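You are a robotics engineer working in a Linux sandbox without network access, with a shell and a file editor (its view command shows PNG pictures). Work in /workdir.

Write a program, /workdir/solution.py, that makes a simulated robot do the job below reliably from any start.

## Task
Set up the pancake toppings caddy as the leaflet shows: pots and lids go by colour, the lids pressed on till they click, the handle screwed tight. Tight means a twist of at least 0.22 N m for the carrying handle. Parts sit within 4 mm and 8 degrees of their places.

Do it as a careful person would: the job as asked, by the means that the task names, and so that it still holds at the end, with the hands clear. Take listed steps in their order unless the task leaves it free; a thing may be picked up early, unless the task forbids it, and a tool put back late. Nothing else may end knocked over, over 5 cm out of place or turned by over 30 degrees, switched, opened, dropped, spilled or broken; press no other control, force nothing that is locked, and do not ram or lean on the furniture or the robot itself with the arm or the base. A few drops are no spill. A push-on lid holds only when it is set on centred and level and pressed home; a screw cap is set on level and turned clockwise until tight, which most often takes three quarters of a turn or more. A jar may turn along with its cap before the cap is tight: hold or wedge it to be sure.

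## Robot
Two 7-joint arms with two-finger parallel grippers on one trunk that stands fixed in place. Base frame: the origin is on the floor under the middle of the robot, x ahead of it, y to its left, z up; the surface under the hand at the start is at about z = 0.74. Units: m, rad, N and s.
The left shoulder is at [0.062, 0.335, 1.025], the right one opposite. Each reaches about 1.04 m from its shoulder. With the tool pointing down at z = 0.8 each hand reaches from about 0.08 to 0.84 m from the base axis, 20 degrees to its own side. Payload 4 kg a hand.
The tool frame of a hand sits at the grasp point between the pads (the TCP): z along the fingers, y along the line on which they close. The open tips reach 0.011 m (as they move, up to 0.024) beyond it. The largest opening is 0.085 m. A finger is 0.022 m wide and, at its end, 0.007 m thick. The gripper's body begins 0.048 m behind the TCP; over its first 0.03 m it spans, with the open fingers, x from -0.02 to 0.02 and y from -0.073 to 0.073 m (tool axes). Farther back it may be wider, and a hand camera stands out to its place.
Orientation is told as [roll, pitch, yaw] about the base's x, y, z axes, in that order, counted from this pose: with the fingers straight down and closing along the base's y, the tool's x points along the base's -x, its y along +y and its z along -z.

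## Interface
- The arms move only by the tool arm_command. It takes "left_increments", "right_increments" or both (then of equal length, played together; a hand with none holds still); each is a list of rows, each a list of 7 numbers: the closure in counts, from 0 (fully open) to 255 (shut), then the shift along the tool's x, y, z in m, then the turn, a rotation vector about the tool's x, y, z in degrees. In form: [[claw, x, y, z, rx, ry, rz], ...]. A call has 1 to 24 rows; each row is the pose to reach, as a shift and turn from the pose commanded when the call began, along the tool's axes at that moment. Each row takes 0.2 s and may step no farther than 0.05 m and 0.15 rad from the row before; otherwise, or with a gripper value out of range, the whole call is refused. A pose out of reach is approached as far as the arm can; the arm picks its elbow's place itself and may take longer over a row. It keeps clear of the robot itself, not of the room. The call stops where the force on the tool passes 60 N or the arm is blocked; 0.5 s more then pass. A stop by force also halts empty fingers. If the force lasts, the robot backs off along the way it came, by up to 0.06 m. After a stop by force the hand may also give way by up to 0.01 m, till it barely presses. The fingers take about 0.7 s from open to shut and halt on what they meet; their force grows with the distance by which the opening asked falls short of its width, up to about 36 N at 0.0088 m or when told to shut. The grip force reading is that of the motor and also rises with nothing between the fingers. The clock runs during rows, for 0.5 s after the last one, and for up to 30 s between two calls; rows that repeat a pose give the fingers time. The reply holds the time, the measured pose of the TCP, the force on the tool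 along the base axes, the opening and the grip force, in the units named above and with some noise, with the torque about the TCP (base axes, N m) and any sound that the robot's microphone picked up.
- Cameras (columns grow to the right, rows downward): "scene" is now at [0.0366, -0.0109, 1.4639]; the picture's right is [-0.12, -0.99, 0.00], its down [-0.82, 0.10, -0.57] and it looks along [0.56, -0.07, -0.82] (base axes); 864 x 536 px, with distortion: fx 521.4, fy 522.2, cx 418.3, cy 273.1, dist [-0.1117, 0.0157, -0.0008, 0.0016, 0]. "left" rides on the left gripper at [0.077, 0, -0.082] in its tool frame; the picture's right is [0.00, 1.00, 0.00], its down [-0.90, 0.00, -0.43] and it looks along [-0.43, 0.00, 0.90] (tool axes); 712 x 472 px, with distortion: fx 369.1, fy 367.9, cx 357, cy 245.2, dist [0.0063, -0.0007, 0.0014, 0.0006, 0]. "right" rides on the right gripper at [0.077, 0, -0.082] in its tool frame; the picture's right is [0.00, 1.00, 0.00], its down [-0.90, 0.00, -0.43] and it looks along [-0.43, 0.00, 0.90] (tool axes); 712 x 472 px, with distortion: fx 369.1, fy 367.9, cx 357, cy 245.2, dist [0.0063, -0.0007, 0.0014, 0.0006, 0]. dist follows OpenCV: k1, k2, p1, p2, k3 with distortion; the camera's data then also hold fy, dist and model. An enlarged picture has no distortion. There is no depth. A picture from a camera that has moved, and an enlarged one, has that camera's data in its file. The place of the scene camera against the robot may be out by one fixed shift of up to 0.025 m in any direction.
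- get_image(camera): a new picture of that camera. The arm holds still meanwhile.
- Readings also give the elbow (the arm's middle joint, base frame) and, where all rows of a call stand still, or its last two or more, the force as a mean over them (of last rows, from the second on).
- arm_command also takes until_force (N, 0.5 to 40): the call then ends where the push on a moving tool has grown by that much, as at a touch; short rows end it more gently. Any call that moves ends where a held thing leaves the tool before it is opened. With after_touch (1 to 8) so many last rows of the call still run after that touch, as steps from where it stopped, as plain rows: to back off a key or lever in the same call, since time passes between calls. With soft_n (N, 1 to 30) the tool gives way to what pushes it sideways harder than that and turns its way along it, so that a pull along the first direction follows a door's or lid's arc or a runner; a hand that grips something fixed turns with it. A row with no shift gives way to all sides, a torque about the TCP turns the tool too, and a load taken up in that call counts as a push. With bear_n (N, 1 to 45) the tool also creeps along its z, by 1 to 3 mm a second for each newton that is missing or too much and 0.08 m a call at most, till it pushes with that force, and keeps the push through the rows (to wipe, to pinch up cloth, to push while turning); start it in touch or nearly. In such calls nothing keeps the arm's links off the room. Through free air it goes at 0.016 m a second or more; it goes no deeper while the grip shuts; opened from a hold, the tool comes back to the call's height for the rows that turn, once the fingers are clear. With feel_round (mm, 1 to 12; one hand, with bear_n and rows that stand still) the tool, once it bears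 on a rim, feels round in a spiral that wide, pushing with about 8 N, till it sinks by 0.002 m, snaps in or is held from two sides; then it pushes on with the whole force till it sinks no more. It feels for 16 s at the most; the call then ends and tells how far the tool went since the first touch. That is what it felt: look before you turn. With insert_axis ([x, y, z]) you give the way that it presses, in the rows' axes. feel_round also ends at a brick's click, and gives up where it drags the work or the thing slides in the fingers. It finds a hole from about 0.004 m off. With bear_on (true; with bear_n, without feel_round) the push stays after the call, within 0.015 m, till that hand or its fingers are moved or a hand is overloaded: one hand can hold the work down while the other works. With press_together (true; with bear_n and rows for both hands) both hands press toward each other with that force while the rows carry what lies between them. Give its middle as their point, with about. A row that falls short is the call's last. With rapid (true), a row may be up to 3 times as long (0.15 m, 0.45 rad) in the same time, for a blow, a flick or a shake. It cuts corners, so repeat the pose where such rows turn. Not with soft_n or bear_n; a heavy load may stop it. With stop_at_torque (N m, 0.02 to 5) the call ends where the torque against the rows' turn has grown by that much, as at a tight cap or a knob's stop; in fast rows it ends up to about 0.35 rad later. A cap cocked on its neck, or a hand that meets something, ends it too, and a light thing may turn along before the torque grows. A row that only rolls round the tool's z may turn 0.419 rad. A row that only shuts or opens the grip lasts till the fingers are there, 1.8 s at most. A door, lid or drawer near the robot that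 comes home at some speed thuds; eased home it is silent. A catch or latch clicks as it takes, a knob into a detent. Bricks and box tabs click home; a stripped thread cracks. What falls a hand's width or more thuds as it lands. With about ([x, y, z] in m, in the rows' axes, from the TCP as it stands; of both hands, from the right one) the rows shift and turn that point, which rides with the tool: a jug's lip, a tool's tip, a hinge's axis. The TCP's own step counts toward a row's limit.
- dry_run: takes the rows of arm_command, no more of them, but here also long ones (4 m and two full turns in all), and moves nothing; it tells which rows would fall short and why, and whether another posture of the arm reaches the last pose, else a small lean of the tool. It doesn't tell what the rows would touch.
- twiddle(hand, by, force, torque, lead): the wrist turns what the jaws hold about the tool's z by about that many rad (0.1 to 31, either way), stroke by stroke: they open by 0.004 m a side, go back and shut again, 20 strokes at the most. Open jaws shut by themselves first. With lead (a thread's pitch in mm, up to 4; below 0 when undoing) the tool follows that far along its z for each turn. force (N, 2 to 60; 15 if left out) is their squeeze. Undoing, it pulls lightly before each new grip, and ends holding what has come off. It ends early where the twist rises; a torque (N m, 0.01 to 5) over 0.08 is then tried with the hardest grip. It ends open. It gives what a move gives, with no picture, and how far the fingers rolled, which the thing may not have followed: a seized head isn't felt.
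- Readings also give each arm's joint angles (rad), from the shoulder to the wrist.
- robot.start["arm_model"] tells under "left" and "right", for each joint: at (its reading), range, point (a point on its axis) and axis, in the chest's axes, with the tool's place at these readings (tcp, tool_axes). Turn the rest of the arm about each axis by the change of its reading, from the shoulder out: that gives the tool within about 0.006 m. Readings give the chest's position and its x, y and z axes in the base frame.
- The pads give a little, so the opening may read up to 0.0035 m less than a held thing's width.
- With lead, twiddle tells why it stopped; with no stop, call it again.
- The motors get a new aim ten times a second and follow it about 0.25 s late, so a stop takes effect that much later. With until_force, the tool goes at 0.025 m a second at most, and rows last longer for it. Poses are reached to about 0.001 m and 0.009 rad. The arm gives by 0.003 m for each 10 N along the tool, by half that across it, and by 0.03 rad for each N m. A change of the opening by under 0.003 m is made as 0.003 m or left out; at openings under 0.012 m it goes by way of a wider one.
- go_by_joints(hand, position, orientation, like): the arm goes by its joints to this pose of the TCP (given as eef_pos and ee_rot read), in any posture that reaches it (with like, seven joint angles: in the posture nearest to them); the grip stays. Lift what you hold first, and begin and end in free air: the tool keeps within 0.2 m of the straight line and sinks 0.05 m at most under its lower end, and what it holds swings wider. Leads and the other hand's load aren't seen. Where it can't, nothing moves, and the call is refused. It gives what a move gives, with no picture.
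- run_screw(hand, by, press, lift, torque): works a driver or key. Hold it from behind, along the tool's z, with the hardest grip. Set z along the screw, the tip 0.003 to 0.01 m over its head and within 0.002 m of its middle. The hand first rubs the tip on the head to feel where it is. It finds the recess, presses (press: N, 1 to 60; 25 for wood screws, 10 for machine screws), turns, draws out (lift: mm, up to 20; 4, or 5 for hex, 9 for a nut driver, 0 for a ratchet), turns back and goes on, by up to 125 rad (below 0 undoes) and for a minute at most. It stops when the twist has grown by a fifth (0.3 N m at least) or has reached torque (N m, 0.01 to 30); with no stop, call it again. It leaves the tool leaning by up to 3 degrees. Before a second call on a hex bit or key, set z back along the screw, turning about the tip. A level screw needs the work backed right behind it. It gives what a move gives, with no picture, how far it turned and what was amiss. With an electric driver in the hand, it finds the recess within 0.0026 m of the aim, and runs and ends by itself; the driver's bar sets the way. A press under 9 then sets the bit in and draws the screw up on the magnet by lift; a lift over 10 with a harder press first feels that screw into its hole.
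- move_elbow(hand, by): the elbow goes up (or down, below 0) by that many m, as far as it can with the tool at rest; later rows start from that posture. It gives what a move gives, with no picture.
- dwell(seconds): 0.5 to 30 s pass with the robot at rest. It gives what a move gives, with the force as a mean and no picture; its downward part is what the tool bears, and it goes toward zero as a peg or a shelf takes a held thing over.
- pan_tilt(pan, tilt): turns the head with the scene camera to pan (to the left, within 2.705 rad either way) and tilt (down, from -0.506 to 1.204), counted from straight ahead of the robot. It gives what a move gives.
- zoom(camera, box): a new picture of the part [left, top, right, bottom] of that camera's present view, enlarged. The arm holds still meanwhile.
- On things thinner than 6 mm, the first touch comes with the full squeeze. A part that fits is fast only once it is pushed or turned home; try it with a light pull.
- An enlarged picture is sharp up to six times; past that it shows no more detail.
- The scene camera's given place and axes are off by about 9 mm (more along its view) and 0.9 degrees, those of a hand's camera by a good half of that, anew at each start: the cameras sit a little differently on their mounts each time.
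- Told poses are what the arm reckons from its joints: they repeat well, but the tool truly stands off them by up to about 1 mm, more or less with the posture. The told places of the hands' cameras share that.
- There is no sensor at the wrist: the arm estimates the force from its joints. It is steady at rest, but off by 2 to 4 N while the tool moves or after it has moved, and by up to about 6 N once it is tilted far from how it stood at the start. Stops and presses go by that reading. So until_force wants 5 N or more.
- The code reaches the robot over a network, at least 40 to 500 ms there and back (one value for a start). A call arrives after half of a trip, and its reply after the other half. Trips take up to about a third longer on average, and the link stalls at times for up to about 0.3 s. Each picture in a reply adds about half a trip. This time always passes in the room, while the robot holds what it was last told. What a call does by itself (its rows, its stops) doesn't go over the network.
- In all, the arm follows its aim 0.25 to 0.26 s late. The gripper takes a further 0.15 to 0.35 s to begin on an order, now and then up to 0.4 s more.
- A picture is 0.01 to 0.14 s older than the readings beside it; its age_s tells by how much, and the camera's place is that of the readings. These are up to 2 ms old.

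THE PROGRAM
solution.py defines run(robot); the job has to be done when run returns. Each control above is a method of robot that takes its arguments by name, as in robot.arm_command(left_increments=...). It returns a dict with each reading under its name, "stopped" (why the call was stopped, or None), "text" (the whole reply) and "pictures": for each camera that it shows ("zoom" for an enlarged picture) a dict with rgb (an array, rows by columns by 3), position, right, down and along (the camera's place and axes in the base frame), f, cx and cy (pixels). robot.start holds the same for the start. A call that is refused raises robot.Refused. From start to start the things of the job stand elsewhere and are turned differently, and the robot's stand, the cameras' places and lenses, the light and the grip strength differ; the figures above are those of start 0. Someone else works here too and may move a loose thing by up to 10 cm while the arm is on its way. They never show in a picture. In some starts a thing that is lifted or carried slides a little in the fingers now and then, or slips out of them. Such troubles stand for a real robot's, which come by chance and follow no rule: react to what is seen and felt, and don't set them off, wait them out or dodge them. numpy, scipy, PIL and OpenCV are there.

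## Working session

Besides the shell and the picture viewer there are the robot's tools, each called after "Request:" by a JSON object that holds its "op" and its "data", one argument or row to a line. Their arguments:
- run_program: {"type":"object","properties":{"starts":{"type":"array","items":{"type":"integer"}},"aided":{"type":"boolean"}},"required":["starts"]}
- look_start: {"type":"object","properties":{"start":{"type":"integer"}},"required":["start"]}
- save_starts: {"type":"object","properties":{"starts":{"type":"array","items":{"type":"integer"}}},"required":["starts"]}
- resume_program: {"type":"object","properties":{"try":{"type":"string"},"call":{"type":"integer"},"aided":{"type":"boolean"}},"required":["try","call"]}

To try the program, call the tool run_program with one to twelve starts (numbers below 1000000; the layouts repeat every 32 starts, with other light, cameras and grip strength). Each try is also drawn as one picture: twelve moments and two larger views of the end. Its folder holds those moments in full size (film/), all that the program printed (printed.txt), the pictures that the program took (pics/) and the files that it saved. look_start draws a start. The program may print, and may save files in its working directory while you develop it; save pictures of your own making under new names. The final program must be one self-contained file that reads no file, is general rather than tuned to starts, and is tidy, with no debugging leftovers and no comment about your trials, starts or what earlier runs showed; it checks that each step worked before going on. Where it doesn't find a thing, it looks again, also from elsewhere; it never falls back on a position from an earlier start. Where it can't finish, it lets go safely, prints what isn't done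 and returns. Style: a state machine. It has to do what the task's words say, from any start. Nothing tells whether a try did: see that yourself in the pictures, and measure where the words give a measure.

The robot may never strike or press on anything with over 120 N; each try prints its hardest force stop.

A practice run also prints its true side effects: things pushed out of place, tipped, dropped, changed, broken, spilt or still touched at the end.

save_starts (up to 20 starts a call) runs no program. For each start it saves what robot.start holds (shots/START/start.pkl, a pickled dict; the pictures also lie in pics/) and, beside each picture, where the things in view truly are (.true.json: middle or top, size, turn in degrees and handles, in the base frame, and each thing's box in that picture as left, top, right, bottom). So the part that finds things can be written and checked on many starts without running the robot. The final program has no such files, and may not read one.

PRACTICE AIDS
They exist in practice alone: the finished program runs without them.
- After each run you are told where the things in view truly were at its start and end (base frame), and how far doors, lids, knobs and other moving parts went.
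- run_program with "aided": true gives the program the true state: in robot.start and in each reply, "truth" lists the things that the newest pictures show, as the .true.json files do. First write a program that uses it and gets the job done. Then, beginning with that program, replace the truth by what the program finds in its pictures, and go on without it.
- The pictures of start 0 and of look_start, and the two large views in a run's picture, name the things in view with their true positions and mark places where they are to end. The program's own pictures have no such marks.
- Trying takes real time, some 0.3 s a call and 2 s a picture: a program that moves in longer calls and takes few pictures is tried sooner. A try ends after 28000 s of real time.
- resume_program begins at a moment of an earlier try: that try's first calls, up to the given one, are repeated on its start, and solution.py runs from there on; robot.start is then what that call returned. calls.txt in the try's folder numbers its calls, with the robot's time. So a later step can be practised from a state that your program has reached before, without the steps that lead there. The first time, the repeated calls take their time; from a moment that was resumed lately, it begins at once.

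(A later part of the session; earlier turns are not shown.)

```bash
cd /workdir; cat src/50_things.py
```

```text
# --------------------------------------------------------------------------------------
# The things on the table: where they are, how they are held and where they belong.
# --------------------------------------------------------------------------------------

# `tool` is the tool's pose on the part; `slack` is how much wider the fingers open to get there.
# Only a `final` grip may put the part in its seat or take it out of a holder.
Grip = namedtuple("Grip", "tool width slack cost final")

DECK_HEIGHT = 0.0445
POT_HEIGHT = 0.031
FLOOR_HEIGHT = 0.014
UPRIGHT = np.eye(4)


def tipped(model, degrees):
    """The model's pose when it is tipped over that far and touches the floor, with its middle over the origin."""
    rotation = turn("z", np.pi / 2) @ turn("x", np.radians(degrees))
    x, y, _ = moved(rotation, model.middle)
    return shift(-x, -y, -moved(rotation, model.points)[:, 2].min()) @ rotation


def attitudes(model, step, most=180, spins=(UPRIGHT,)):
    """Poses on the floor for all ways of leaning up to `most` degrees, about `step` degrees apart."""
    return [heading @ tipped(model, tilt) @ spin for tilt in range(0, most + 1, step)
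            for heading in turns(360 / max(round(360 / step * np.sin(np.radians(tilt))), 1)) for spin in spins]


def grips_from_above(width, floor, pitches, yaws=(0,), offsets=(0,), slacks=(0.012,), rolls=(0,), final_pitch=30):
    """Grips whose lowest finger tip ends at the height `floor`, at `offsets` along the pads from the part's middle."""
    grips = []
    for pitch, yaw, offset, slack, roll in itertools.product(
            np.radians(pitches), np.radians(yaws), offsets, slacks, np.radians(rolls)):
        height = floor + FINGER_HALF_WIDTH * abs(np.sin(pitch)) + width / 2 * abs(np.sin(roll))
        tips = level((0, 0, height), yaw) @ turn("x", roll) @ tool_pose((offset, 0, 0), 0, pitch)
        grips.append(Grip(tips @ shift(z=-finger_reach(width)), width, slack, 100 * max(0.012 - slack, 0),
                          abs(pitch) <= np.radians(final_pitch) and not roll))
    return grips


def grips_aslant(width, height, pitches, beyond=0.007, yaws=(0,), cost=0.0):
    """Grips pitched to either side of a part's axis, whose finger tips pass the axis at that height by `beyond`."""
    return [Grip(tool_pose((0, 0, height), yaw, side * pitch) @ shift(z=beyond - finger_reach(width)),
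                 width, 0.012, cost, False)
            for yaw, pitch, side in itertools.product(np.radians(yaws), np.radians(pitches), (1, -1))]


class Place(namedtuple("Place", "holder seat")):
    """A pose on the holder, or in the base frame if there is none."""

    @property
    def where(self):
        return self.holder.where @ self.seat if self.holder else self.seat


class Thing:
    """It is searched for on the table in the `sought` poses; `enough` is the support at which it counts as seen."""

    def __init__(self, name, model, sought=(UPRIGHT,), enough=0.6):
        self.name, self.model, self.sought, self.enough = name, model, sought, enough
        self.place = None

    @property
    def where(self):
        return self.place.where if self.place else None

    @property
    def holder(self):
        return self.place.holder if self.place else None

    @property
    def middle(self):
        return moved(self.where, self.model.middle)

    @property
    def tumbled(self):
        """Whether it neither stands on the table nor sits in a holder."""
        return not self.holder and (tilt_of(self.where) > 0.05 or abs(self.where[2, 3] - TABLE) > 0.002)

    def shows_in(self, fit):
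        return fit.support >= self.enough and fit.matched >= 15

    def stances(self):
        """The poses at the origin of the table in which it is searched for."""
        return [shift(z=TABLE) @ turned @ rest for rest in self.sought
                for turned in turns(10)[:36 if tilt_of(rest) else int(np.ceil(36 / len(self.model.alike)))]]


class Part(Thing):
    """A thing that goes into one of its `seats` on the cooler, at that `step` of the leaflet.

    It is free when `entry` above the seat, and has gone in when it stops less than `play` above it.
    It may be set down on the table in its `rests`; after a fall it may lie in any of its `falls`.
    """

    def __init__(self, step, name, model, grips, seats, entry, play, falls, rests=(UPRIGHT,), **looks):
        super().__init__(name, model, **looks)
        self.step, self.grips, self.seats, self.entry, self.play = step, grips, seats, entry, play
        self.falls, self.rests = falls, rests
        self.done = False

    def shun(self, grip, penalty):
        """Makes a grip that has given trouble less likely to be chosen again."""
        self.grips = [each._replace(cost=each.cost + penalty) if each is grip else each for each in self.grips]


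LEANS = (0, 12, -12, 24, -24, 36, -36)


def ice_packs():
    grips = grips_from_above(0.054, 0.004, (0, 15, -15, 30, -30, 45, -45), yaws=[90], offsets=(0.033, -0.033),
                             slacks=(0.012, 0.006), rolls=(0, 6, -6))
    bays = [shift(x, 0, FLOOR_HEIGHT) for x in BAYS]
    return [Part(2, "ice pack", ICE_PACK, grips, bays, 0.022, 0.0028, attitudes(ICE_PACK, 24, 48, turns(15)[:12]))
            for _ in bays]


def deck():
    return Part(3, "deck", DECK, grips_from_above(0.028, 0.0155, LEANS[:5], range(0, 360, 36)),
                [shift(z=DECK_HEIGHT) @ way for way in turns(180)], 0.052, 0.0035, attitudes(DECK, 20, 20, turns(15)))


def handle():
    grips = (grips_from_above(0.036, 0.046, [0]) + grips_aslant(0.036, 0.0545, (30, 42, 55, 68, 82, 100, 118, 145))
             + grips_aslant(0.022, 0.008, (62, 82, 100, 118, 145, 175), cost=1))
    rests = (UPRIGHT, tipped(HANDLE, 82.5))
    return Part(4, "handle", HANDLE, grips, [shift(z=DECK_HEIGHT + 0.029)], 0.024, 0.0075, attitudes(HANDLE, 20), rests,
                sought=rests, enough=0.45)


def pot(colour):
    grips = (grips_from_above(0.052, 0.033, LEANS)
             + grips_aslant(0.052, 0.026, (48, 70, 90, 112, 135, 157, 178), cost=0.5))
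    return Part(5, f"{colour} pot", POTS[colour], grips, [shift(*HOLES[colour], POT_HEIGHT)], 0.036, 0.008,
                attitudes(POTS[colour], 18), (UPRIGHT, tipped(POTS[colour], 90)), enough=0.5)


def lid(colour):
    """It is righted by its rim: from its knob onto its side, then onto its edge, from where it falls flat."""
    model = LIDS[colour]
    grips = (grips_from_above(0.019, 0.0115, (*LEANS, 48, -48), final_pitch=12)
             + grips_aslant(0.0574, 0.005, (20, 45, 70, 88, 100, 122, 145, 170), cost=1))
    return Part(6, f"{colour} lid", model, grips, [shift(*HOLES[colour], POT_HEIGHT + 0.045)], 0.022, 0.006,
                attitudes(model, 18), (UPRIGHT, tipped(model, 52), tipped(model, 144.6)))


def spoons():
    """Standing, a spoon is taken with the bowl flat between the pads, or with the hand leaned clear of the bowl.

    One that lies is taken aslant, with the fingers' corners just off the table, and stood in a hole.
    """
    square = grips_from_above(0.011, 0.061, LEANS[:5], (0, 180), slacks=(0.018,))
    skew = grips_from_above(0.011, 0.061, [0], (20, -20, 160, 200), slacks=(0.018,))
    skew += grips_from_above(0.011, 0.061, [-30], range(0, 360, 45), slacks=(0.026,))
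    grips = square + [grip._replace(cost=1.5) for grip in skew]
    for pitch, height in ((35, 0.060), (47, 0.064), (59, 0.066), (90, 0.068), (122, 0.068)):
        beyond = (0.0042 - FINGER_HALF_WIDTH * abs(np.cos(np.radians(pitch)))) / np.sin(np.radians(pitch))
        grips += grips_aslant(0.011, height, [pitch], beyond, [90], 0.5)
    sockets = [shift(*socket, FLOOR_HEIGHT) for socket in SOCKETS.values()]
    lying = (tipped(SPOON, 90),)
    return [Part(7, "spoon", SPOON, grips, sockets, 0.068, 0.015, attitudes(SPOON, 10), lying,
                 sought=lying, enough=0.45) for _ in sockets]


def solids_of(things):
    return [solid for thing in things for solid in thing.model.at(thing.where)]


def has_room(thing, where, solids):
    """Whether the thing could be there without lying deep within the table or the solids."""
    return clearance(moved(where, thing.model.skin) + (0, 0, 0.004), solids, 0) > -0.006


def settled(part, where):
    """A measured pose without its noise: in a rest on the table, or with a round part's x turned level."""
    middle = moved(where, part.model.middle)
    for rest in part.rests:
        resting = level((*middle[:2], TABLE), bearing(where[:, 2 if tilt_of(rest) else 0])) @ rest
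        if abs(tilt_of(where) - tilt_of(rest)) < 0.14 and length(moved(resting, part.model.middle) - middle) < 0.004:
            return resting
    return where @ turn("z", np.arctan2(-where[2, 0], where[2, 1])) if part.model.round else where


class Table:
    """What is known of the things on the table."""

    def __init__(self):
        self.leaflet = Thing("leaflet", LEAFLET, enough=0.45)
        self.cooler = Thing("cooler", COOLER, enough=0.4)
        self.rack = Thing("spoon rack", RACK)
        self.parts = [*ice_packs(), deck(), handle(), *map(pot, CORNERS), *map(lid, CORNERS), *spoons()]
        self.things = [self.leaflet, self.cooler, self.rack] + self.parts
        self.deck = self.parts[2]
        self.cooler_heading = np.zeros(3)   # its ends look alike, so it is taken to have turned the shorter way
        loose = [self.leaflet, self.deck, self.rack, self.cooler]
        self.loose = loose + [part for step in (2, 6, 4, 5) for part in self.parts if part.step == step]
        for spoon, hole in zip(self.parts[-4:], RACK_HOLES):
            spoon.place = Place(self.rack, hole)

    @property
    def search_order(self):
        """The things that stand on the table, plain ones first so that they are not taken for the others."""
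        return [thing for thing in self.loose + self.parts[-4:] if not thing.holder]

    def known(self):
        return [thing for thing in self.things if thing.place and (thing.holder or thing).place]

    def waiting(self):
        """The parts that are left of the leaflet's first open step."""
        step = min((part.step for part in self.parts if not part.done), default=None)
        return [part for part in self.parts if part.step == step and not part.done]

    def landmarks(self):
        """The things whose outlines are sharp enough to calibrate a camera by."""
        return [part for part in self.parts if part.place and part.model not in (HANDLE, SPOON)]

    def solids(self, *leave_out):
        return solids_of(thing for thing in self.known() if thing not in leave_out) + SURROUNDINGS

    def marker(self, thing):
        """The thing to look at to learn where this one is."""
        thing, deck = thing.holder or thing, self.deck
        covered = thing is self.cooler and thing.place and deck.place and length(deck.middle - thing.middle) < 0.16
        return deck if covered else thing

    def put(self, thing, where):
        """Notes a measured pose; what the thing is fixed to goes along."""
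        if thing.holder:
            thing, where = thing.holder, where @ inverse(thing.place.seat)
        elif thing is self.cooler and where[:3, 0] @ self.cooler_heading < 0:
            where = where @ turn("z", np.pi)
        if thing is self.cooler:
            self.cooler_heading = where[:3, 0]
        thing.place = Place(None, where)

    def seat_deck(self, where):
        """From now on the cooler's frame is that of the deck, with its coloured rings."""
        self.deck.place = Place(self.cooler, shift(z=DECK_HEIGHT))
        self.put(self.deck, where)

    def vacant(self, part, holder, seats):
        taken = [other.place.seat for other in self.parts
                 if other is not part and other.model is part.model and other.holder is holder]
        return [Place(holder, seat) for seat in seats if all(apart(seat, other) > 0.01 for other in taken)]

    def holes(self, spoon):
        """Where a spoon can stand."""
        return self.vacant(spoon, self.rack, RACK_HOLES) + self.vacant(spoon, self.cooler, spoon.seats)

    def free_spots(self, part):
        """Points of bare table for setting the part down, the roomiest first."""
        solids = self.solids(part)
        grid = [np.array([x, y, TABLE]) for x in np.arange(0.36, 0.66, 0.03) for y in np.arange(-0.36, 0.37, 0.04)
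                if abs(y) + part.model.radius < 0.42]
        enough = part.model.radius + 0.06

        def room(spot):
            return nearness(np.array([spot + (0, 0, 0.007)]), solids, enough)

        spots = []
        for gap, spot in sorted(((room(spot), spot) for spot in grid),
                                key=lambda item: 0.08 * length(item[1][:2] - (0.48, 0)) - item[0]):
            if gap > part.model.radius + 0.015 and all(length(spot - other) > 0.15 for other in spots):
                spots.append(spot)
        return spots[:4]

    def fit(self, thing, views, where, spread, tilting=False):
        """Fits the thing to the views, turned and up to about `spread` from the pose; `tilting` also tilts it."""
        freedom = (spread, spread, 0.003 * tilting, 0.1 * tilting, 0.1 * tilting, spread / thing.model.radius)
        screens = self.solids(thing)
        views = [view.behind(screens) for view in views]
        fit = Fit(thing.model, where, freedom, tumbled=tilt_of(where) > 0.5)
        return fit.vote(views, spread).refine(views, max(spread / 6, 0.002 + 0.004 * tilting))

    def confirm(self, thing, views, spread=0.008):
        """Whether the thing is about where it was; measures it anew, but for a spoon, whose ends show too poorly."""
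        fit = self.fit(thing, views, thing.where, spread)
        there = thing.shows_in(fit) or thing.model.round and fit.share > 0.58 and fit.matched >= 30
        if there and thing.model is not SPOON:
            self.put(thing, fit.where)
        return there

    def stays(self, part, views):
        """Whether the part still shows within 4 mm of its place."""
        fit = self.fit(part, views, part.where, 0.006)
        return part.shows_in(fit) and apart(fit.where, part.where) < 0.004

    def is_gone(self, thing, views, spread):
        """Whether the views plainly show that the thing has left its place."""
        fit = self.fit(thing, views, thing.where, spread)
        return fit.in_sight > 20 and fit.support < 0.6 * thing.enough

    def recheck(self, thing, views, spread):
        """Measures the thing anew if it shows well enough; False only if it has plainly left its place."""
        return self.confirm(thing, views, spread) or not self.is_gone(thing, views, spread)

    def beside(self, thing):
        """The other things' solids: all, and those that could be taken for this one by their colour."""
        others = [other for other in self.known() if (other.holder or other) is not (thing.holder or thing)]
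        return solids_of(others), solids_of(other for other in others
                                            if other is self.leaflet or other.model.colour == thing.model.colour)

    def candidates(self, thing, views, around=(0.62, 0.0), radius=0.68):
        """Fits at the likeliest places of the thing on the table, the best first."""
        solids, rivals = self.beside(thing)
        if thing.model.colour in CORNERS and self.deck.place:
            rivals += solids_of([self.deck])
        stances = [stance @ thing.place.seat if thing.holder else stance for stance in thing.stances()]
        searches = (Search(view.behind(rivals), around, radius) for view in views)
        guesses = [guess for search in searches for guess in search.best_places(thing.model.patches, stances, 5)]
        least = max(0.12, 0.55 * max(score for score, _ in guesses))
        fits = [(score, self.fit(thing, views, where, min(thing.model.radius / 4, 0.035), tilt_of(where) > 0.5))
                for score, where in guesses if score > least]
        return [fit for score, fit in sorted(fits, key=lambda item: -item[0] - 2 * item[1].support)
                if has_room(thing, fit.where, solids)]

    def examine(self, part, views, around, radius, wary=False):
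        """Searches views from several sides for a part that may lie anyhow and anywhere; True if it is found.

        A `wary` search passes over a spoon that fits nearly as well farther along, as on a seam or a long shadow.
        """
        solids, rivals = self.beside(part)
        searches = [Search(view.behind(rivals), around, radius) for view in views]
        guesses = []
        for fall in part.falls:
            scores = np.mean([search.scores(part.model.patches, shift(z=TABLE) @ fall, 20) for search in searches], 0)
            lift, i, j = np.unravel_index(scores.argmax(), scores.shape)
            guesses.append((scores.max(), shift(*searches[0].places[i, j], TABLE + lift * Search.LAYER) @ fall))
        likely = [where for score, where in sorted(guesses, key=lambda item: -item[0])[:60] if score > 0.1]
        is_spoon = part.model is SPOON
        spins, enough = (turns(45)[:4], 0.56) if is_spoon else ([UPRIGHT], 0.45)
        seats = self.holes(part) if is_spoon else self.vacant(part, self.cooler, part.seats)

        def hole_of(fit):
            return next((hole for hole in seats if is_spoon and tilt_of(fit.where) < 0.2
                         and length(moved(fit.where, (0, 0, 0.02))[:2] - hole.where[:2, 3]) < 0.007), None)

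        def is_streak(fit):
            farther = (Fit(SPOON, fit.where @ shift(z=along), np.zeros(6)) for along in (0.06, -0.06))
            return any(other.refine(views, 0.001).share > 0.62 * fit.share for other in farther)

        def is_plausible(fit):
            return hole_of(fit) or has_room(part, fit.where, solids) and not (wary and is_spoon and is_streak(fit))

        views = [view.behind(solids) for view in views]
        fits = [Fit(part.model, where @ spin, (0.01, 0.01, 0.01, 0.3, 0.3, 0.3), tumbled=True).refine(views, 0.008)
                for where in likely + [seat.where for seat in seats] for spin in spins]
        fits = [fit for fit in fits if fit.support >= enough and fit.matched >= 40]
        best = next(filter(is_plausible, sorted(fits, key=lambda fit: -fit.merit)), None)
        if best:
            part.place = hole_of(best) or Place(None, settled(part, best.where))
            if part.holder:
                self.measure_spin(part, views, 180)
        return bool(best)

    def measure_spin(self, spoon, views, most):
        """Finds which way a spoon faces in its hole, up to `most` degrees off; returns whether it stands there."""
        views = [view.behind(self.solids(spoon)) for view in views]
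        freedom = (0.002, 0.002, 0.0003, 0.02, 0.02, 0.3)
        fit = max((Fit(SPOON, spoon.where @ turn("z", spin), freedom).refine(views, 0.003)
                   for spin in np.radians(np.arange(-most, most + 1, 30))), key=lambda fit: fit.merit)
        spin = bearing((inverse(spoon.where) @ fit.where)[:, 0])
        spoon.place = spoon.place._replace(seat=spoon.place.seat @ turn("z", spin))
        return fit.support > 0.73

    def put_best(self, thing, view):
        """Takes the likeliest place in the view as a first guess."""
        thing.place = None
        for fit in self.candidates(thing, [view])[:1]:
            self.put(thing, fit.where)

    def seek(self, thing, views, around, radius, better_than=0.0):
        """Searches the views near a point; returns whether the thing was found."""
        fits = [fit for fit in self.candidates(thing, views, around, radius)
                if thing.shows_in(fit) and fit.support > better_than]
        if fits:
            self.put(thing, fits[0].where)
        return bool(fits)


class Head:
    """The scene camera."""

    def __init__(self, link, arms):
        self.link, self.arms = link, arms
        picture = link.robot.start["pictures"]["scene"]
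        self.camera = Camera(picture, told_frame(picture))
        self.wide = None

    def view_of(self, picture):
        return View(picture, self.camera, told_frame(picture), [solid for arm in self.arms for solid in arm.solids()])

    def face(self, pan):
        self.link.call("pan_tilt", pan=pan, tilt=0.95)

    def look(self):
        self.wide = self.view_of(self.link.call("get_image", camera="scene")["pictures"]["scene"])
        return self.wide

    def zoom(self, point, radius):
        """An enlarged view of what lies within the radius of a point."""
        half = self.wide.size / 2 * np.clip(2.4 * radius * self.wide.scale(pose(point)) / self.wide.size[1], 0.2, 1)
        middle = np.clip(self.wide.project(point), half, self.wide.size - half)
        box = [int(edge) for edge in (*(middle - half), *(middle + half))]
        return self.view_of(self.link.call("zoom", camera="scene", box=box)["pictures"]["zoom"])


def align(camera, sightings, reach):
    """Moves the camera's mount, and the fits as far as they are free, onto the edges in each fit's views."""
    for reach in narrowing(reach):
        for fit, views in sightings:
            fit.retrace(views, reach)
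        adjust([fit for fit, _ in sightings], reach, camera)


def calibrate_hand(arm, views, table):
    """Finds the camera's mount from the fingers and from the parallax of things; returns the things it measured."""
    def by_fingers(first_guess):
        arm.camera.mount = arm.camera.told_mount @ pose(first_guess)
        fit = Fit(arm.hand.fingers, np.eye(4), (0.0003, 0.0003, 0.0004, 0, 0, 0.002), np.eye(4))
        align(arm.camera, [(fit, from_hand)], 0.008)
        return fit.support, fit, arm.camera.mount

    from_hand = [view.of_carrier() for view in views]
    guesses = np.array(list(itertools.product((0, 1, -1), repeat=3))) * (0.006, 0.006, 0.012)
    _, fingers, arm.camera.mount = max(map(by_fingers, guesses), key=lambda outcome: outcome[0])
    sightings = {arm: (fingers, from_hand)}
    for thing in table.landmarks():
        showing = [view for view in views if view.shows(view.project(thing.middle), 30)]
        nearest = sorted(showing, key=lambda view: length(view.project(thing.middle) - view.centre))[:1]
        for found in table.candidates(thing, nearest, thing.middle, 0.06)[:1] if len(showing) > 1 else []:
            sightings[thing] = (Fit(thing.model, found.where, (0.02, 0.02, 0.0005, 0, 0, 0.1)),
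                                [view.behind(table.solids(thing)) for view in showing])
    align(arm.camera, sightings.values(), 0.008)
    measured = [thing for thing, (fit, _) in sightings.items() if thing is not arm and thing.shows_in(fit)]
    if fingers.support < 0.5 or sum(sightings[thing][0].matched for thing in measured) < 200:
        raise Trouble(f"the {arm.name} camera's pictures do not agree")
    for thing in measured:
        table.put(thing, sightings[thing][0].where)
    return measured


def calibrate_head(view, table, seen):
    """Finds the camera's mount from things that the hands have measured since the view showed them as `seen`."""
    sightings = []
    for thing, where in seen.items():
        fit, views = Fit(thing.model, thing.where, (0.0005, 0.0005, 0, 0, 0, 0.005)), [view.behind(table.solids(thing))]
        where = min((where @ way for way in thing.model.alike), key=lambda where: length(where - thing.where))
        fit.traces = [(view, trace(view, fit.outlines, where @ inverse(fit.offset), 0.002))]
        sightings.append((fit, views))
    adjust([fit for fit, _ in sightings], 0.06, view.camera)
    align(view.camera, sightings, 0.004)
    if sum(thing.shows_in(fit) for thing, (fit, _) in zip(seen, sightings)) < 3:
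        raise Trouble("the head's picture does not agree with the hands'")
```

```bash
cd /workdir; cat src/70_job.py
```

```text
# --------------------------------------------------------------------------------------
# The job.
# --------------------------------------------------------------------------------------

HOVER = 0.07
SQUEEZE = 0.009
LEAD_IN = 0.004
MOVED_AT_MOST = 0.14
PLAINLY = 0.6
TIGHT_TORQUE = 0.33
THREAD_PITCH_MM = 1.25
PRESS_LIMIT = 52
SPIN_TOLERANCE = 0.075
TROUBLES_PER_PART = 14
MOST_PUSHES = 8


class State(enum.Enum):
    """Each state names the method of `Job` that works it and returns the next state."""

    CALIBRATE = "calibrate"
    SURVEY = "survey"
    CHOOSE = "choose"
    PUSH = "push"
    APPROACH = "approach"
    GRASP = "grasp"
    CARRY = "carry"
    INSERT = "insert"
    SCREW = "screw"
    PRESS = "press"
    RELEASE = "release"
    INSPECT = "inspect"
    RECOVER = "recover"
    GIVE_UP = "give_up"
    END = None


class Job:
    def __init__(self, robot):
        self.link = Link(robot)
        self.arms = [Arm(self.link, name) for name in ("left", "right")]
        self.head = Head(self.link, self.arms)
        self.table = Table()
        self.calibrated = False
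        self.part = None        # the part being worked on
        self.plan = None        # its present move
        self.held = None        # its pose in the tool frame while it is in the hand
        self.taken = None       # that pose as it was when the fingers shut
        self.portrait = None
        self.lost_at = None     # where the hand was at the last trouble
        self.troubles = Counter()
        self.pushes = 0

    def run(self):
        state = State.CALIBRATE
        while state is not State.END:
            try:
                state = getattr(self, state.value)()
            except Trouble as trouble:
                print(f"{self.part.name if self.part else state.value}: {trouble}")
                self.troubles[self.part] += 1
                if state is State.GIVE_UP:
                    break
                state = State.RECOVER if self.troubles[self.part] < TROUBLES_PER_PART else State.GIVE_UP
        missing = [part.name for part in self.table.parts if not part.done]
        print("Not done: " + ", ".join(missing) if missing else "The caddy is set up.")

    # ---- States ----

    def calibrate(self):
        """Learns how each camera really sits on its mount, from things on the table."""
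        table = self.table
        for arm in self.arms:
            arm.unfold()
        self.head.face(0)
        wide = self.head.look()
        for thing in table.search_order:
            table.put_best(thing, wide)
        seen, measured = {thing: thing.where for thing in table.landmarks()}, []
        if not seen:
            raise Trouble("nothing is in sight")
        for arm in self.arms:
            near = sorted(seen, key=lambda part: length(part.middle[:2] - (0.5, 0.28 * arm.side)) - part.model.radius)
            target = near[self.troubles[None] % len(near[:3])]
            views = self.views_of(arm, target.middle, (0.34, 0.32, 0.29, 0.27, 0.26), margin=0.06)
            measured += calibrate_hand(arm, views, table)
        calibrate_head(wide, table, {thing: seen[thing] for thing in measured})
        for guess in set(table.search_order) - set(measured):
            guess.place = None
        self.calibrated = True
        return State.SURVEY

    def survey(self):
        """Finds everything that is not in the caddy yet."""
        self.park()
        wide = self.head.look()
        for thing in map(self.table.marker, self.table.search_order):
            if self.is_doubtful(thing):
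                known = thing.place and thing is not self.part
            else:
                known = thing.place and thing.model.radius > 0.065 and self.table.confirm(thing, [wide], 0.04)
            if not known:
                self.locate(thing, wide)
        return State.CHOOSE

    def choose(self):
        """Takes up the easiest part of the leaflet's next step."""
        if not self.table.waiting():
            return State.INSPECT
        self.review()
        self.part, self.plan = self.first_plan(plan_transfer)
        return State.APPROACH if self.plan else State.PUSH

    def push(self):
        """Slides a part that no grip can take over the table with the shut fingers."""
        self.part, plan = self.first_plan(plan_push)
        self.pushes += 1
        if not plan or self.pushes > MOST_PUSHES:
            raise Trouble("no grip gets it to its place")
        part, (arm, tool, push) = self.part, plan
        on_part, arm.opening = inverse(part.where) @ tool, 0.0
        self.go(arm, arm.in_reach(shift(z=0.05) @ tool))
        if not self.table.recheck(part, [arm.look()], 0.008):
            raise Trouble("it is not where it was")
        press = shift(z=-0.005 * (part.model in FLAT))
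        arm.feel(shift(z=0.02) @ part.where @ on_part, press @ part.where @ on_part)
        arm.follow([press @ arm.tool, shift(*push) @ press @ arm.tool], step=0.007, until_force=16)
        arm.rise(0.05, draw=0.008)
        part.place, self.lost_at = None, place_of(arm.tool)
        return State.SURVEY

    def approach(self):
        """Hovers over the part and measures it; plans anew if it is not where it was thought to be."""
        table, part = self.table, self.part
        for _ in range(4):
            if part.tumbled:
                self.sight(self.plan.arm, part)
                self.replan()
            arm, grip, holder, planned = self.plan.arm, self.plan.grip, self.plan.goal.holder, part.where
            if holder and table.marker(holder) is not table.deck:
                self.sight(arm, holder)
            arm.opening = grip.width + grip.slack
            self.go(arm, arm.in_reach(shift(z=HOVER) @ self.grip_pose()))
            view = arm.look()
            if not (part.tumbled and table.recheck(part, [view], 0.008)):
                self.measure(table.marker(part), [view])
            if apart(part.where, planned) < 0.008 and room_for(arm, grip, self.grip_pose(), table.solids(part)) > 0.001:
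                return State.GRASP
            self.replan()
        raise Trouble("it does not stay in one place")

    def grasp(self):
        table, part, arm, grip = self.table, self.part, self.plan.arm, self.plan.grip
        tool, marker, from_above = self.grip_pose(), table.marker(part), arm.view
        arm.move([arm.in_reach(shift(z=HOVER - 0.01) @ tool)])
        if arm.feel(arm.in_reach(shift(z=0.03) @ tool), tool):
            raise Trouble("the fingers touched something on the way down")
        arm.settle(tool)
        if marker.model is not SPOON:
            if not table.recheck(marker, [arm.look()], 0.004):
                raise Trouble("it is no longer between the fingers")
            table.confirm(marker, [from_above, arm.view], 0.002)
        arm.set_opening(grip.width - SQUEEZE)
        if not arm.grips(grip.width):
            part.place = None
            raise Trouble(f"the fingers shut to {arm.gap * 1000:.0f} mm")
        # The pads centre the part and square it up; only its place along them is taken from the pictures.
        along, _, depth = place_of(inverse(arm.tool) @ self.grip_pose())
        self.held = self.taken = shift(along, 0, depth) @ inverse(grip.tool)
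        self.portrait = Portrait(arm.look_at_hand(), part.model.at(self.held))
        arm.rise(part.entry if part.middle[2] > TABLE + 0.04 else 0.025)
        return State.CARRY

    def carry(self):
        """Brings the part over its goal and lines it up there."""
        part, arm, goal = self.part, self.plan.arm, self.plan.goal
        part.place = None
        self.go(arm, self.goal_pose(self.entry()))
        for _ in range(3):
            aim = self.goal_pose(self.entry())
            self.measure_hold()
            if goal.holder:
                self.measure_holder(arm.view.behind(part.model.at(arm.tool @ self.held)))
            self.go(arm, self.goal_pose(self.entry()))
            if apart(aim, self.goal_pose(self.entry())) < 0.002:
                break
        arm.settle(self.goal_pose(self.entry()))
        return State.INSERT

    def insert(self):
        """Lowers the part by feel; the height at which it stops tells whether it went in."""
        part, arm, seated = self.part, self.plan.arm, self.plan.goal.holder is not None
        play = part.play if self.plan.final else 0.008 if seated else 0.012
        self.link.heard = ""
        for feeling_round in (True, True, False):
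            if not arm.feel(shift(z=-self.height() - 0.014) @ arm.tool):
                raise Trouble("it met nothing at its place")
            sunk = arm.lean(0.006 if seated else 0.004)
            if self.plan.final and part.model in LIDS.values() and "snap" in self.link.heard:
                return State.PRESS
            if self.height() > part.play:
                self.measure_hold()
            self.check_hold()
            if self.height() < (0.003 if sunk > 0.005 else play):
                if self.plan.final and part.model is HANDLE:
                    return State.SCREW
                return State.PRESS if self.plan.final and part.model in LIDS.values() else State.RELEASE
            if seated and sunk < 0.005 and feeling_round:
                arm.command([arm.tool] * 2, bear_n=8, feel_round=3, insert_axis=(-arm.tool[2, :3]).tolist())
        raise Trouble(f"it stopped {self.height() * 1000:.0f} mm above its place")

    def screw(self):
        """Turns the handle down the post till the twist reaches the tight torque."""
        arm, turned = self.plan.arm, 0.0
        self.square_up()
        self.part.place, self.held = self.plan.goal, None
        for _ in range(4):
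            reply = self.link.call("twiddle", hand=arm.name, by=25, force=20, torque=TIGHT_TORQUE, lead=THREAD_PITCH_MM)
            turned += reply["fingers rolled"]
            if "torque asked for" in (reply["stopped"] or ""):
                if turned > 2 * np.pi:
                    self.part.done = True
                    return State.RELEASE
                self.link.call("twiddle", hand=arm.name, by=-turned - np.pi, force=40, lead=-THREAD_PITCH_MM)
                raise Trouble("it is cocked on the thread")
        raise Trouble("it does not get tight")

    def press(self):
        """Presses the lid harder and harder till it clicks, unless it has clicked on the way down."""
        arm = self.plan.arm
        if "snap" not in self.link.heard:
            self.square_up()
            arm.lean(0.004, until=lambda: "snap" in self.link.heard or arm.reading("ft_force")[2] > PRESS_LIMIT)
        if "snap" not in self.link.heard:
            raise Trouble("it did not click")
        self.part.place, self.part.done, self.held = self.plan.goal, True, None
        return State.RELEASE

    def release(self):
        """Lets go and rises; the parts that can sit askew are looked at as well."""
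        part = self.part
        part.place = self.plan.goal
        self.let_go()
        if part.model is SPOON and part.holder:
            self.check_spoon()
        elif self.plan.final and part.model in (ICE_PACK, DECK):
            self.check_seat()
        part.done = self.plan.final
        return State.CHOOSE

    def inspect(self):
        """With the hands clear, looks once more at what shows of the caddy; a hand gives a second opinion."""
        table = self.table
        self.part = self.plan = None
        self.park()
        self.head.look()
        zoomed = self.head.zoom(table.deck.middle + (0, 0, 0.03), 0.15)
        self.measure(table.deck, [zoomed])
        for part in table.parts:
            if part.model in (HANDLE, SPOON, *LIDS.values()) and not table.stays(part, [zoomed]):
                top = moved(part.where, (0, 0, part.model.points[:, 2].max()))
                views = self.views_of(self.arms[int(top[1] < 0)], top, (0.2, 0.2))
                self.measure(table.deck, views)
                if table.is_gone(part, views, 0.003):
                    self.part, self.lost_at, part.done, part.place = part, top, False, None
                    raise Trouble("it is no longer in its place")
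        self.park()
        return State.END

    def recover(self):
        """Gets clear after a trouble; goes on with the part if it is still well held, else looks for it."""
        if not self.calibrated:
            return State.CALIBRATE
        if not self.plan:
            return State.SURVEY
        part, arm = self.part, self.plan.arm
        self.lost_at = place_of(arm.tool)
        part.shun(self.plan.grip, 0.5 * self.troubles[part])
        if self.held is not None:
            part.place, anew = None, self.troubles[part] % 2 == 0
            with contextlib.suppress(Trouble):
                self.check_hold()
                arm.rise(np.clip(self.entry() - self.height(), 0.01, 0.08))
                if arm.is_contorted():
                    self.travel(arm, arm.home)
                    arm.unfold()
                if not (anew and part.model is SPOON):
                    self.replan(set_down=anew)
                    return State.CARRY
        self.clear_hand()
        self.plan = None
        return State.SURVEY

    def give_up(self):
        """Lays down what is in the hand and gets the hands clear."""
        if self.plan:
            self.clear_hand()
        self.park()
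        return State.END

    # ---- The present move ----

    def first_plan(self, planner):
        """The nearest part of the leaflet's next step for which the planner finds a way, and that plan."""
        parts = sorted(self.table.waiting(), key=lambda part: part.middle[0])
        plans = ((part, planner(self.table, self.arms, part)) for part in parts)
        return next(((part, plan) for part, plan in plans if plan), (parts[0], None))

    def replan(self, set_down=False):
        held = None if self.held is None else (self.plan.arm, self.plan.grip._replace(tool=inverse(self.held)))
        plan = plan_transfer(self.table, self.arms, self.part, held, set_down)
        if not plan:
            raise Trouble("no grip gets it to its place")
        self.plan = plan

    def entry(self):
        return self.part.entry if self.plan.goal.holder else 0.02

    def grip_pose(self):
        return self.part.where @ self.plan.way @ self.plan.grip.tool

    def goal_pose(self, height):
        """The tool's pose with the held part that high above its goal."""
        return shift(z=height) @ self.plan.goal.where @ inverse(self.held)

    def height(self):
        return (self.plan.arm.tool @ self.held - self.plan.goal.where)[2, 3]

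    def check_hold(self):
        if not self.plan.arm.grips(self.plan.grip.width):
            raise Trouble("it slipped out of the fingers")

    def measure_hold(self):
        """Follows the part if it has slid or swung between the pads; a spoon shows too little of itself for that."""
        self.check_hold()
        view, model = self.plan.arm.look_at_hand(), self.part.model
        slide = None if model is SPOON else self.portrait.follow(view, spins=model is DECK)
        if slide is not None:
            self.held = slide @ self.held

    def square_up(self):
        """If the part has slid in the fingers, takes it anew where it stands on its seat's lead-in."""
        arm, width = self.plan.arm, self.plan.grip.width
        if self.held is not self.taken:
            arm.set_opening(width + 0.008)
            self.held = self.taken
            arm.move([self.goal_pose(LEAD_IN)], step=0.005, angle_step=0.05)
            arm.set_opening(width - SQUEEZE)
            self.check_hold()

    def let_go(self):
        arm, grip = self.plan.arm, self.plan.grip
        arm.set_opening(max(arm.gap, grip.width + grip.slack))
        self.held = None
        arm.rise(HOVER - 0.012, draw=0.012)

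    def clear_hand(self):
        """Lays whatever still hangs in the fingers on bare table, opens them and rises."""
        arm = self.plan.arm
        if self.held is not None and arm.gap > arm.opening + 0.002:
            self.held = shift(z=0.05) @ self.held
            tools = [pose(spot + (0, 0, 0.2), arm.tool[:3, :3]) for spot in self.table.free_spots(self.part)]
            with contextlib.suppress(Trouble):
                tools.sort(key=lambda tool: arm.strain(tool) + 3 * apart(tool, arm.tool))
                self.go(arm, tools[0] if tools else arm.tool)
            arm.feel(shift(z=TABLE + 0.01 - moved(arm.tool, arm.hand.skin)[:, 2].min()) @ arm.tool)
            self.lost_at = place_of(arm.tool)
        if self.held is not None or arm.tool[2, 3] < TABLE + 0.16:
            self.let_go()

    def check_seat(self):
        """Measures the ice pack or the deck where it was let go; in doubt, the cooler as well."""
        table, part, arm, goal = self.table, self.part, self.plan.arm, self.plan.goal
        fit = table.fit(part, [arm.look()], goal.where, 0.008)
        if part is not table.deck and apart(fit.where, goal.where) > 0.002:
            self.sight(arm, table.cooler)
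        if not part.shows_in(fit) or apart(fit.where, goal.where) > (0.01 if part is table.deck else 0.003):
            part.place = None
            raise Trouble("it does not lie in its place")
        if part is table.deck:
            table.seat_deck(fit.where)

    def check_spoon(self):
        """Measures which way the spoon faces, for it can spin between the pads; from above, in doubt from aside."""
        table, part, goal = self.table, self.part, self.plan.goal
        for distances, slant in (((0.155, 0.155), 0.0), ((0.2, 0.2, 0.2), 0.25)):
            views = self.views_of(self.plan.arm, moved(part.where, (0, 0, 0.1)), distances, slant=slant)
            table.confirm(table.marker(part), views, 0.004)
            if table.measure_spin(part, views, 180 if slant or self.troubles[part] else 60):
                break
        else:
            part.place = None
            raise Trouble("it does not stand in its hole")
        if self.plan.final and abs(bearing((inverse(goal.seat) @ part.place.seat)[:, 0])) > SPIN_TOLERANCE:
            raise Trouble("it faces the wrong way")

    def measure_holder(self, view):
        """Measures what the part is to go into, past the part; by the head if the part hides too much."""
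        table = self.table
        marker = table.marker(self.plan.goal.holder)
        fit = table.fit(marker, [view], marker.where, 0.004)
        if marker.shows_in(fit) and fit.support >= PLAINLY:
            if marker is table.deck:
                table.put(marker, fit.where)
            return
        carried = self.part.model.at(self.plan.arm.tool @ self.held)
        views = [view, self.head.zoom(marker.middle, marker.model.radius + 0.03).behind(carried)]
        fit = table.fit(marker, views[1:], marker.where, 0.004)
        if fit.in_sight > 30 and fit.support < PLAINLY:
            elsewhere = table.seek(marker, views, marker.middle, MOVED_AT_MOST, better_than=fit.support + 0.12)
            if not (elsewhere or marker.shows_in(fit)):
                raise Trouble(f"the {marker.name} is not where it was")

    # ---- Moving and looking ----

    def go(self, arm, goal):
        """Moves the hand, with what it holds, by a clear way; the other hand goes home first."""
        self.park(but=arm)
        self.travel(arm, goal)

    def travel(self, arm, goal):
        hand = hand_model(round(1000 * max(arm.gap, arm.opening))).skin
        change = to_step(inverse(arm.tool) @ goal)
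        if length(change[:3]) < 0.012 and length(change[3:]) < 0.12:
            arm.move([goal])
        elif self.held is not None and arm is self.plan.arm:
            arm.move(route(arm, goal, hand, moved(self.held, self.part.model.skin), self.table.solids()), step=0.03)
        else:
            arm.move(route(arm, goal, hand, np.zeros((0, 3)), self.table.solids()))

    def park(self, but=None):
        for arm in self.arms:
            if arm is not but and apart(arm.tool, arm.home) > 0.03:
                self.travel(arm, arm.home)
            if arm is not but and arm.is_contorted():
                arm.unfold()

    def views_of(self, arm, point, distances, margin=0.025, slant=0.0):
        """Pictures of a point by the hand's camera, from as many sides as there are distances."""
        views, used = [], []
        for distance in distances:
            tools = (tool for farther in (0, 0.04, 0.09)
                     for tool in viewpoints(arm, point, distance + farther, slant, used, self.table.solids(), margin))
            tool = next(tools, None)
            if tool is None:
                raise Trouble(f"the {arm.name} hand finds no place to look from")
            self.go(arm, tool)
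            used.append(tool)
            views.append(arm.look())
        return views

    def measure(self, thing, views):
        """Measures the thing in the views; searches them if someone has moved it."""
        table = self.table
        if not table.confirm(thing, views, min(thing.model.radius / 4, 0.02)):
            if thing.tumbled or not table.seek(thing, views, thing.middle, MOVED_AT_MOST):
                raise Trouble(f"the {thing.name} is not where it was")

    def sight(self, arm, thing):
        """Measures the thing closely, from two sides; from three if it has tumbled."""
        distances = [0.15 + 0.7 * thing.model.radius] * (2 + thing.tumbled)
        views = self.views_of(arm, thing.middle, distances, slant=0.25 * thing.tumbled)
        if not (thing.tumbled and self.table.examine(thing, views, thing.middle, 0.06)):
            self.measure(self.table.marker(thing), views)

    def is_doubtful(self, thing):
        """The handle and any part that has given trouble may lie anyhow, so only a hand's pictures count for them."""
        return thing in self.table.parts and not thing.done and (thing.model is HANDLE or self.troubles[thing] > 0)

    def locate(self, thing, wide):
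        """Searches the whole table: in the head's picture, then with the hands' cameras."""
        table, doubtful = self.table, self.is_doubtful(thing)
        if not thing.holder:
            thing.place = None
        fits = table.candidates(thing, [wide])[:3]
        spots = [moved(fit.where, thing.model.middle) for fit in fits]
        for spot in [] if doubtful else spots:
            zoomed = self.head.zoom(spot, thing.model.radius + 0.04)
            if table.seek(thing, [zoomed], spot, max(0.04, thing.model.radius / 2)):
                return
        spots += [(x, y) for x in (0.45, 0.75) for y in (0.3, 0.05, -0.2, -0.45)]
        if doubtful and self.lost_at is not None and not (fits and fits[0].support > 0.85):
            spots = sorted([self.lost_at] + spots, key=lambda spot: length(spot[:2] - self.lost_at[:2]))
        relief = Relief(table.solids(thing))
        for (x, y, *_), wary in [(spot, True) for spot in spots] + [(spot, False) for spot in spots[:3]]:
            arm, spot = self.arms[int(y < 0)], np.r_[x, y, relief.under(np.array([(x, y)]), 15) + 0.01]
            with contextlib.suppress(Trouble):
                views = self.views_of(arm, spot, (0.28, 0.28, 0.28), margin=0.06, slant=0.25)
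                if (doubtful and table.examine(thing, views, spot, 0.2, wary)
                        or thing.model is not SPOON and table.seek(thing, views, spot, 0.2)):
                    return self.sight(arm, thing)
        raise Trouble(f"the {thing.name} is nowhere to be seen")

    def review(self):
        """Glances over the table and follows the loose things that someone has moved."""
        table, wide = self.table, self.head.look()
        for thing in table.search_order:
            followed = thing.place and not thing.tumbled and table.marker(thing) is thing
            if followed and table.is_gone(thing, [wide], 0.008):
                zoomed = self.head.zoom(thing.middle, MOVED_AT_MOST + thing.model.radius)
                table.seek(thing, [zoomed], thing.middle, MOVED_AT_MOST)


def run(robot):
    Job(robot).run()
```

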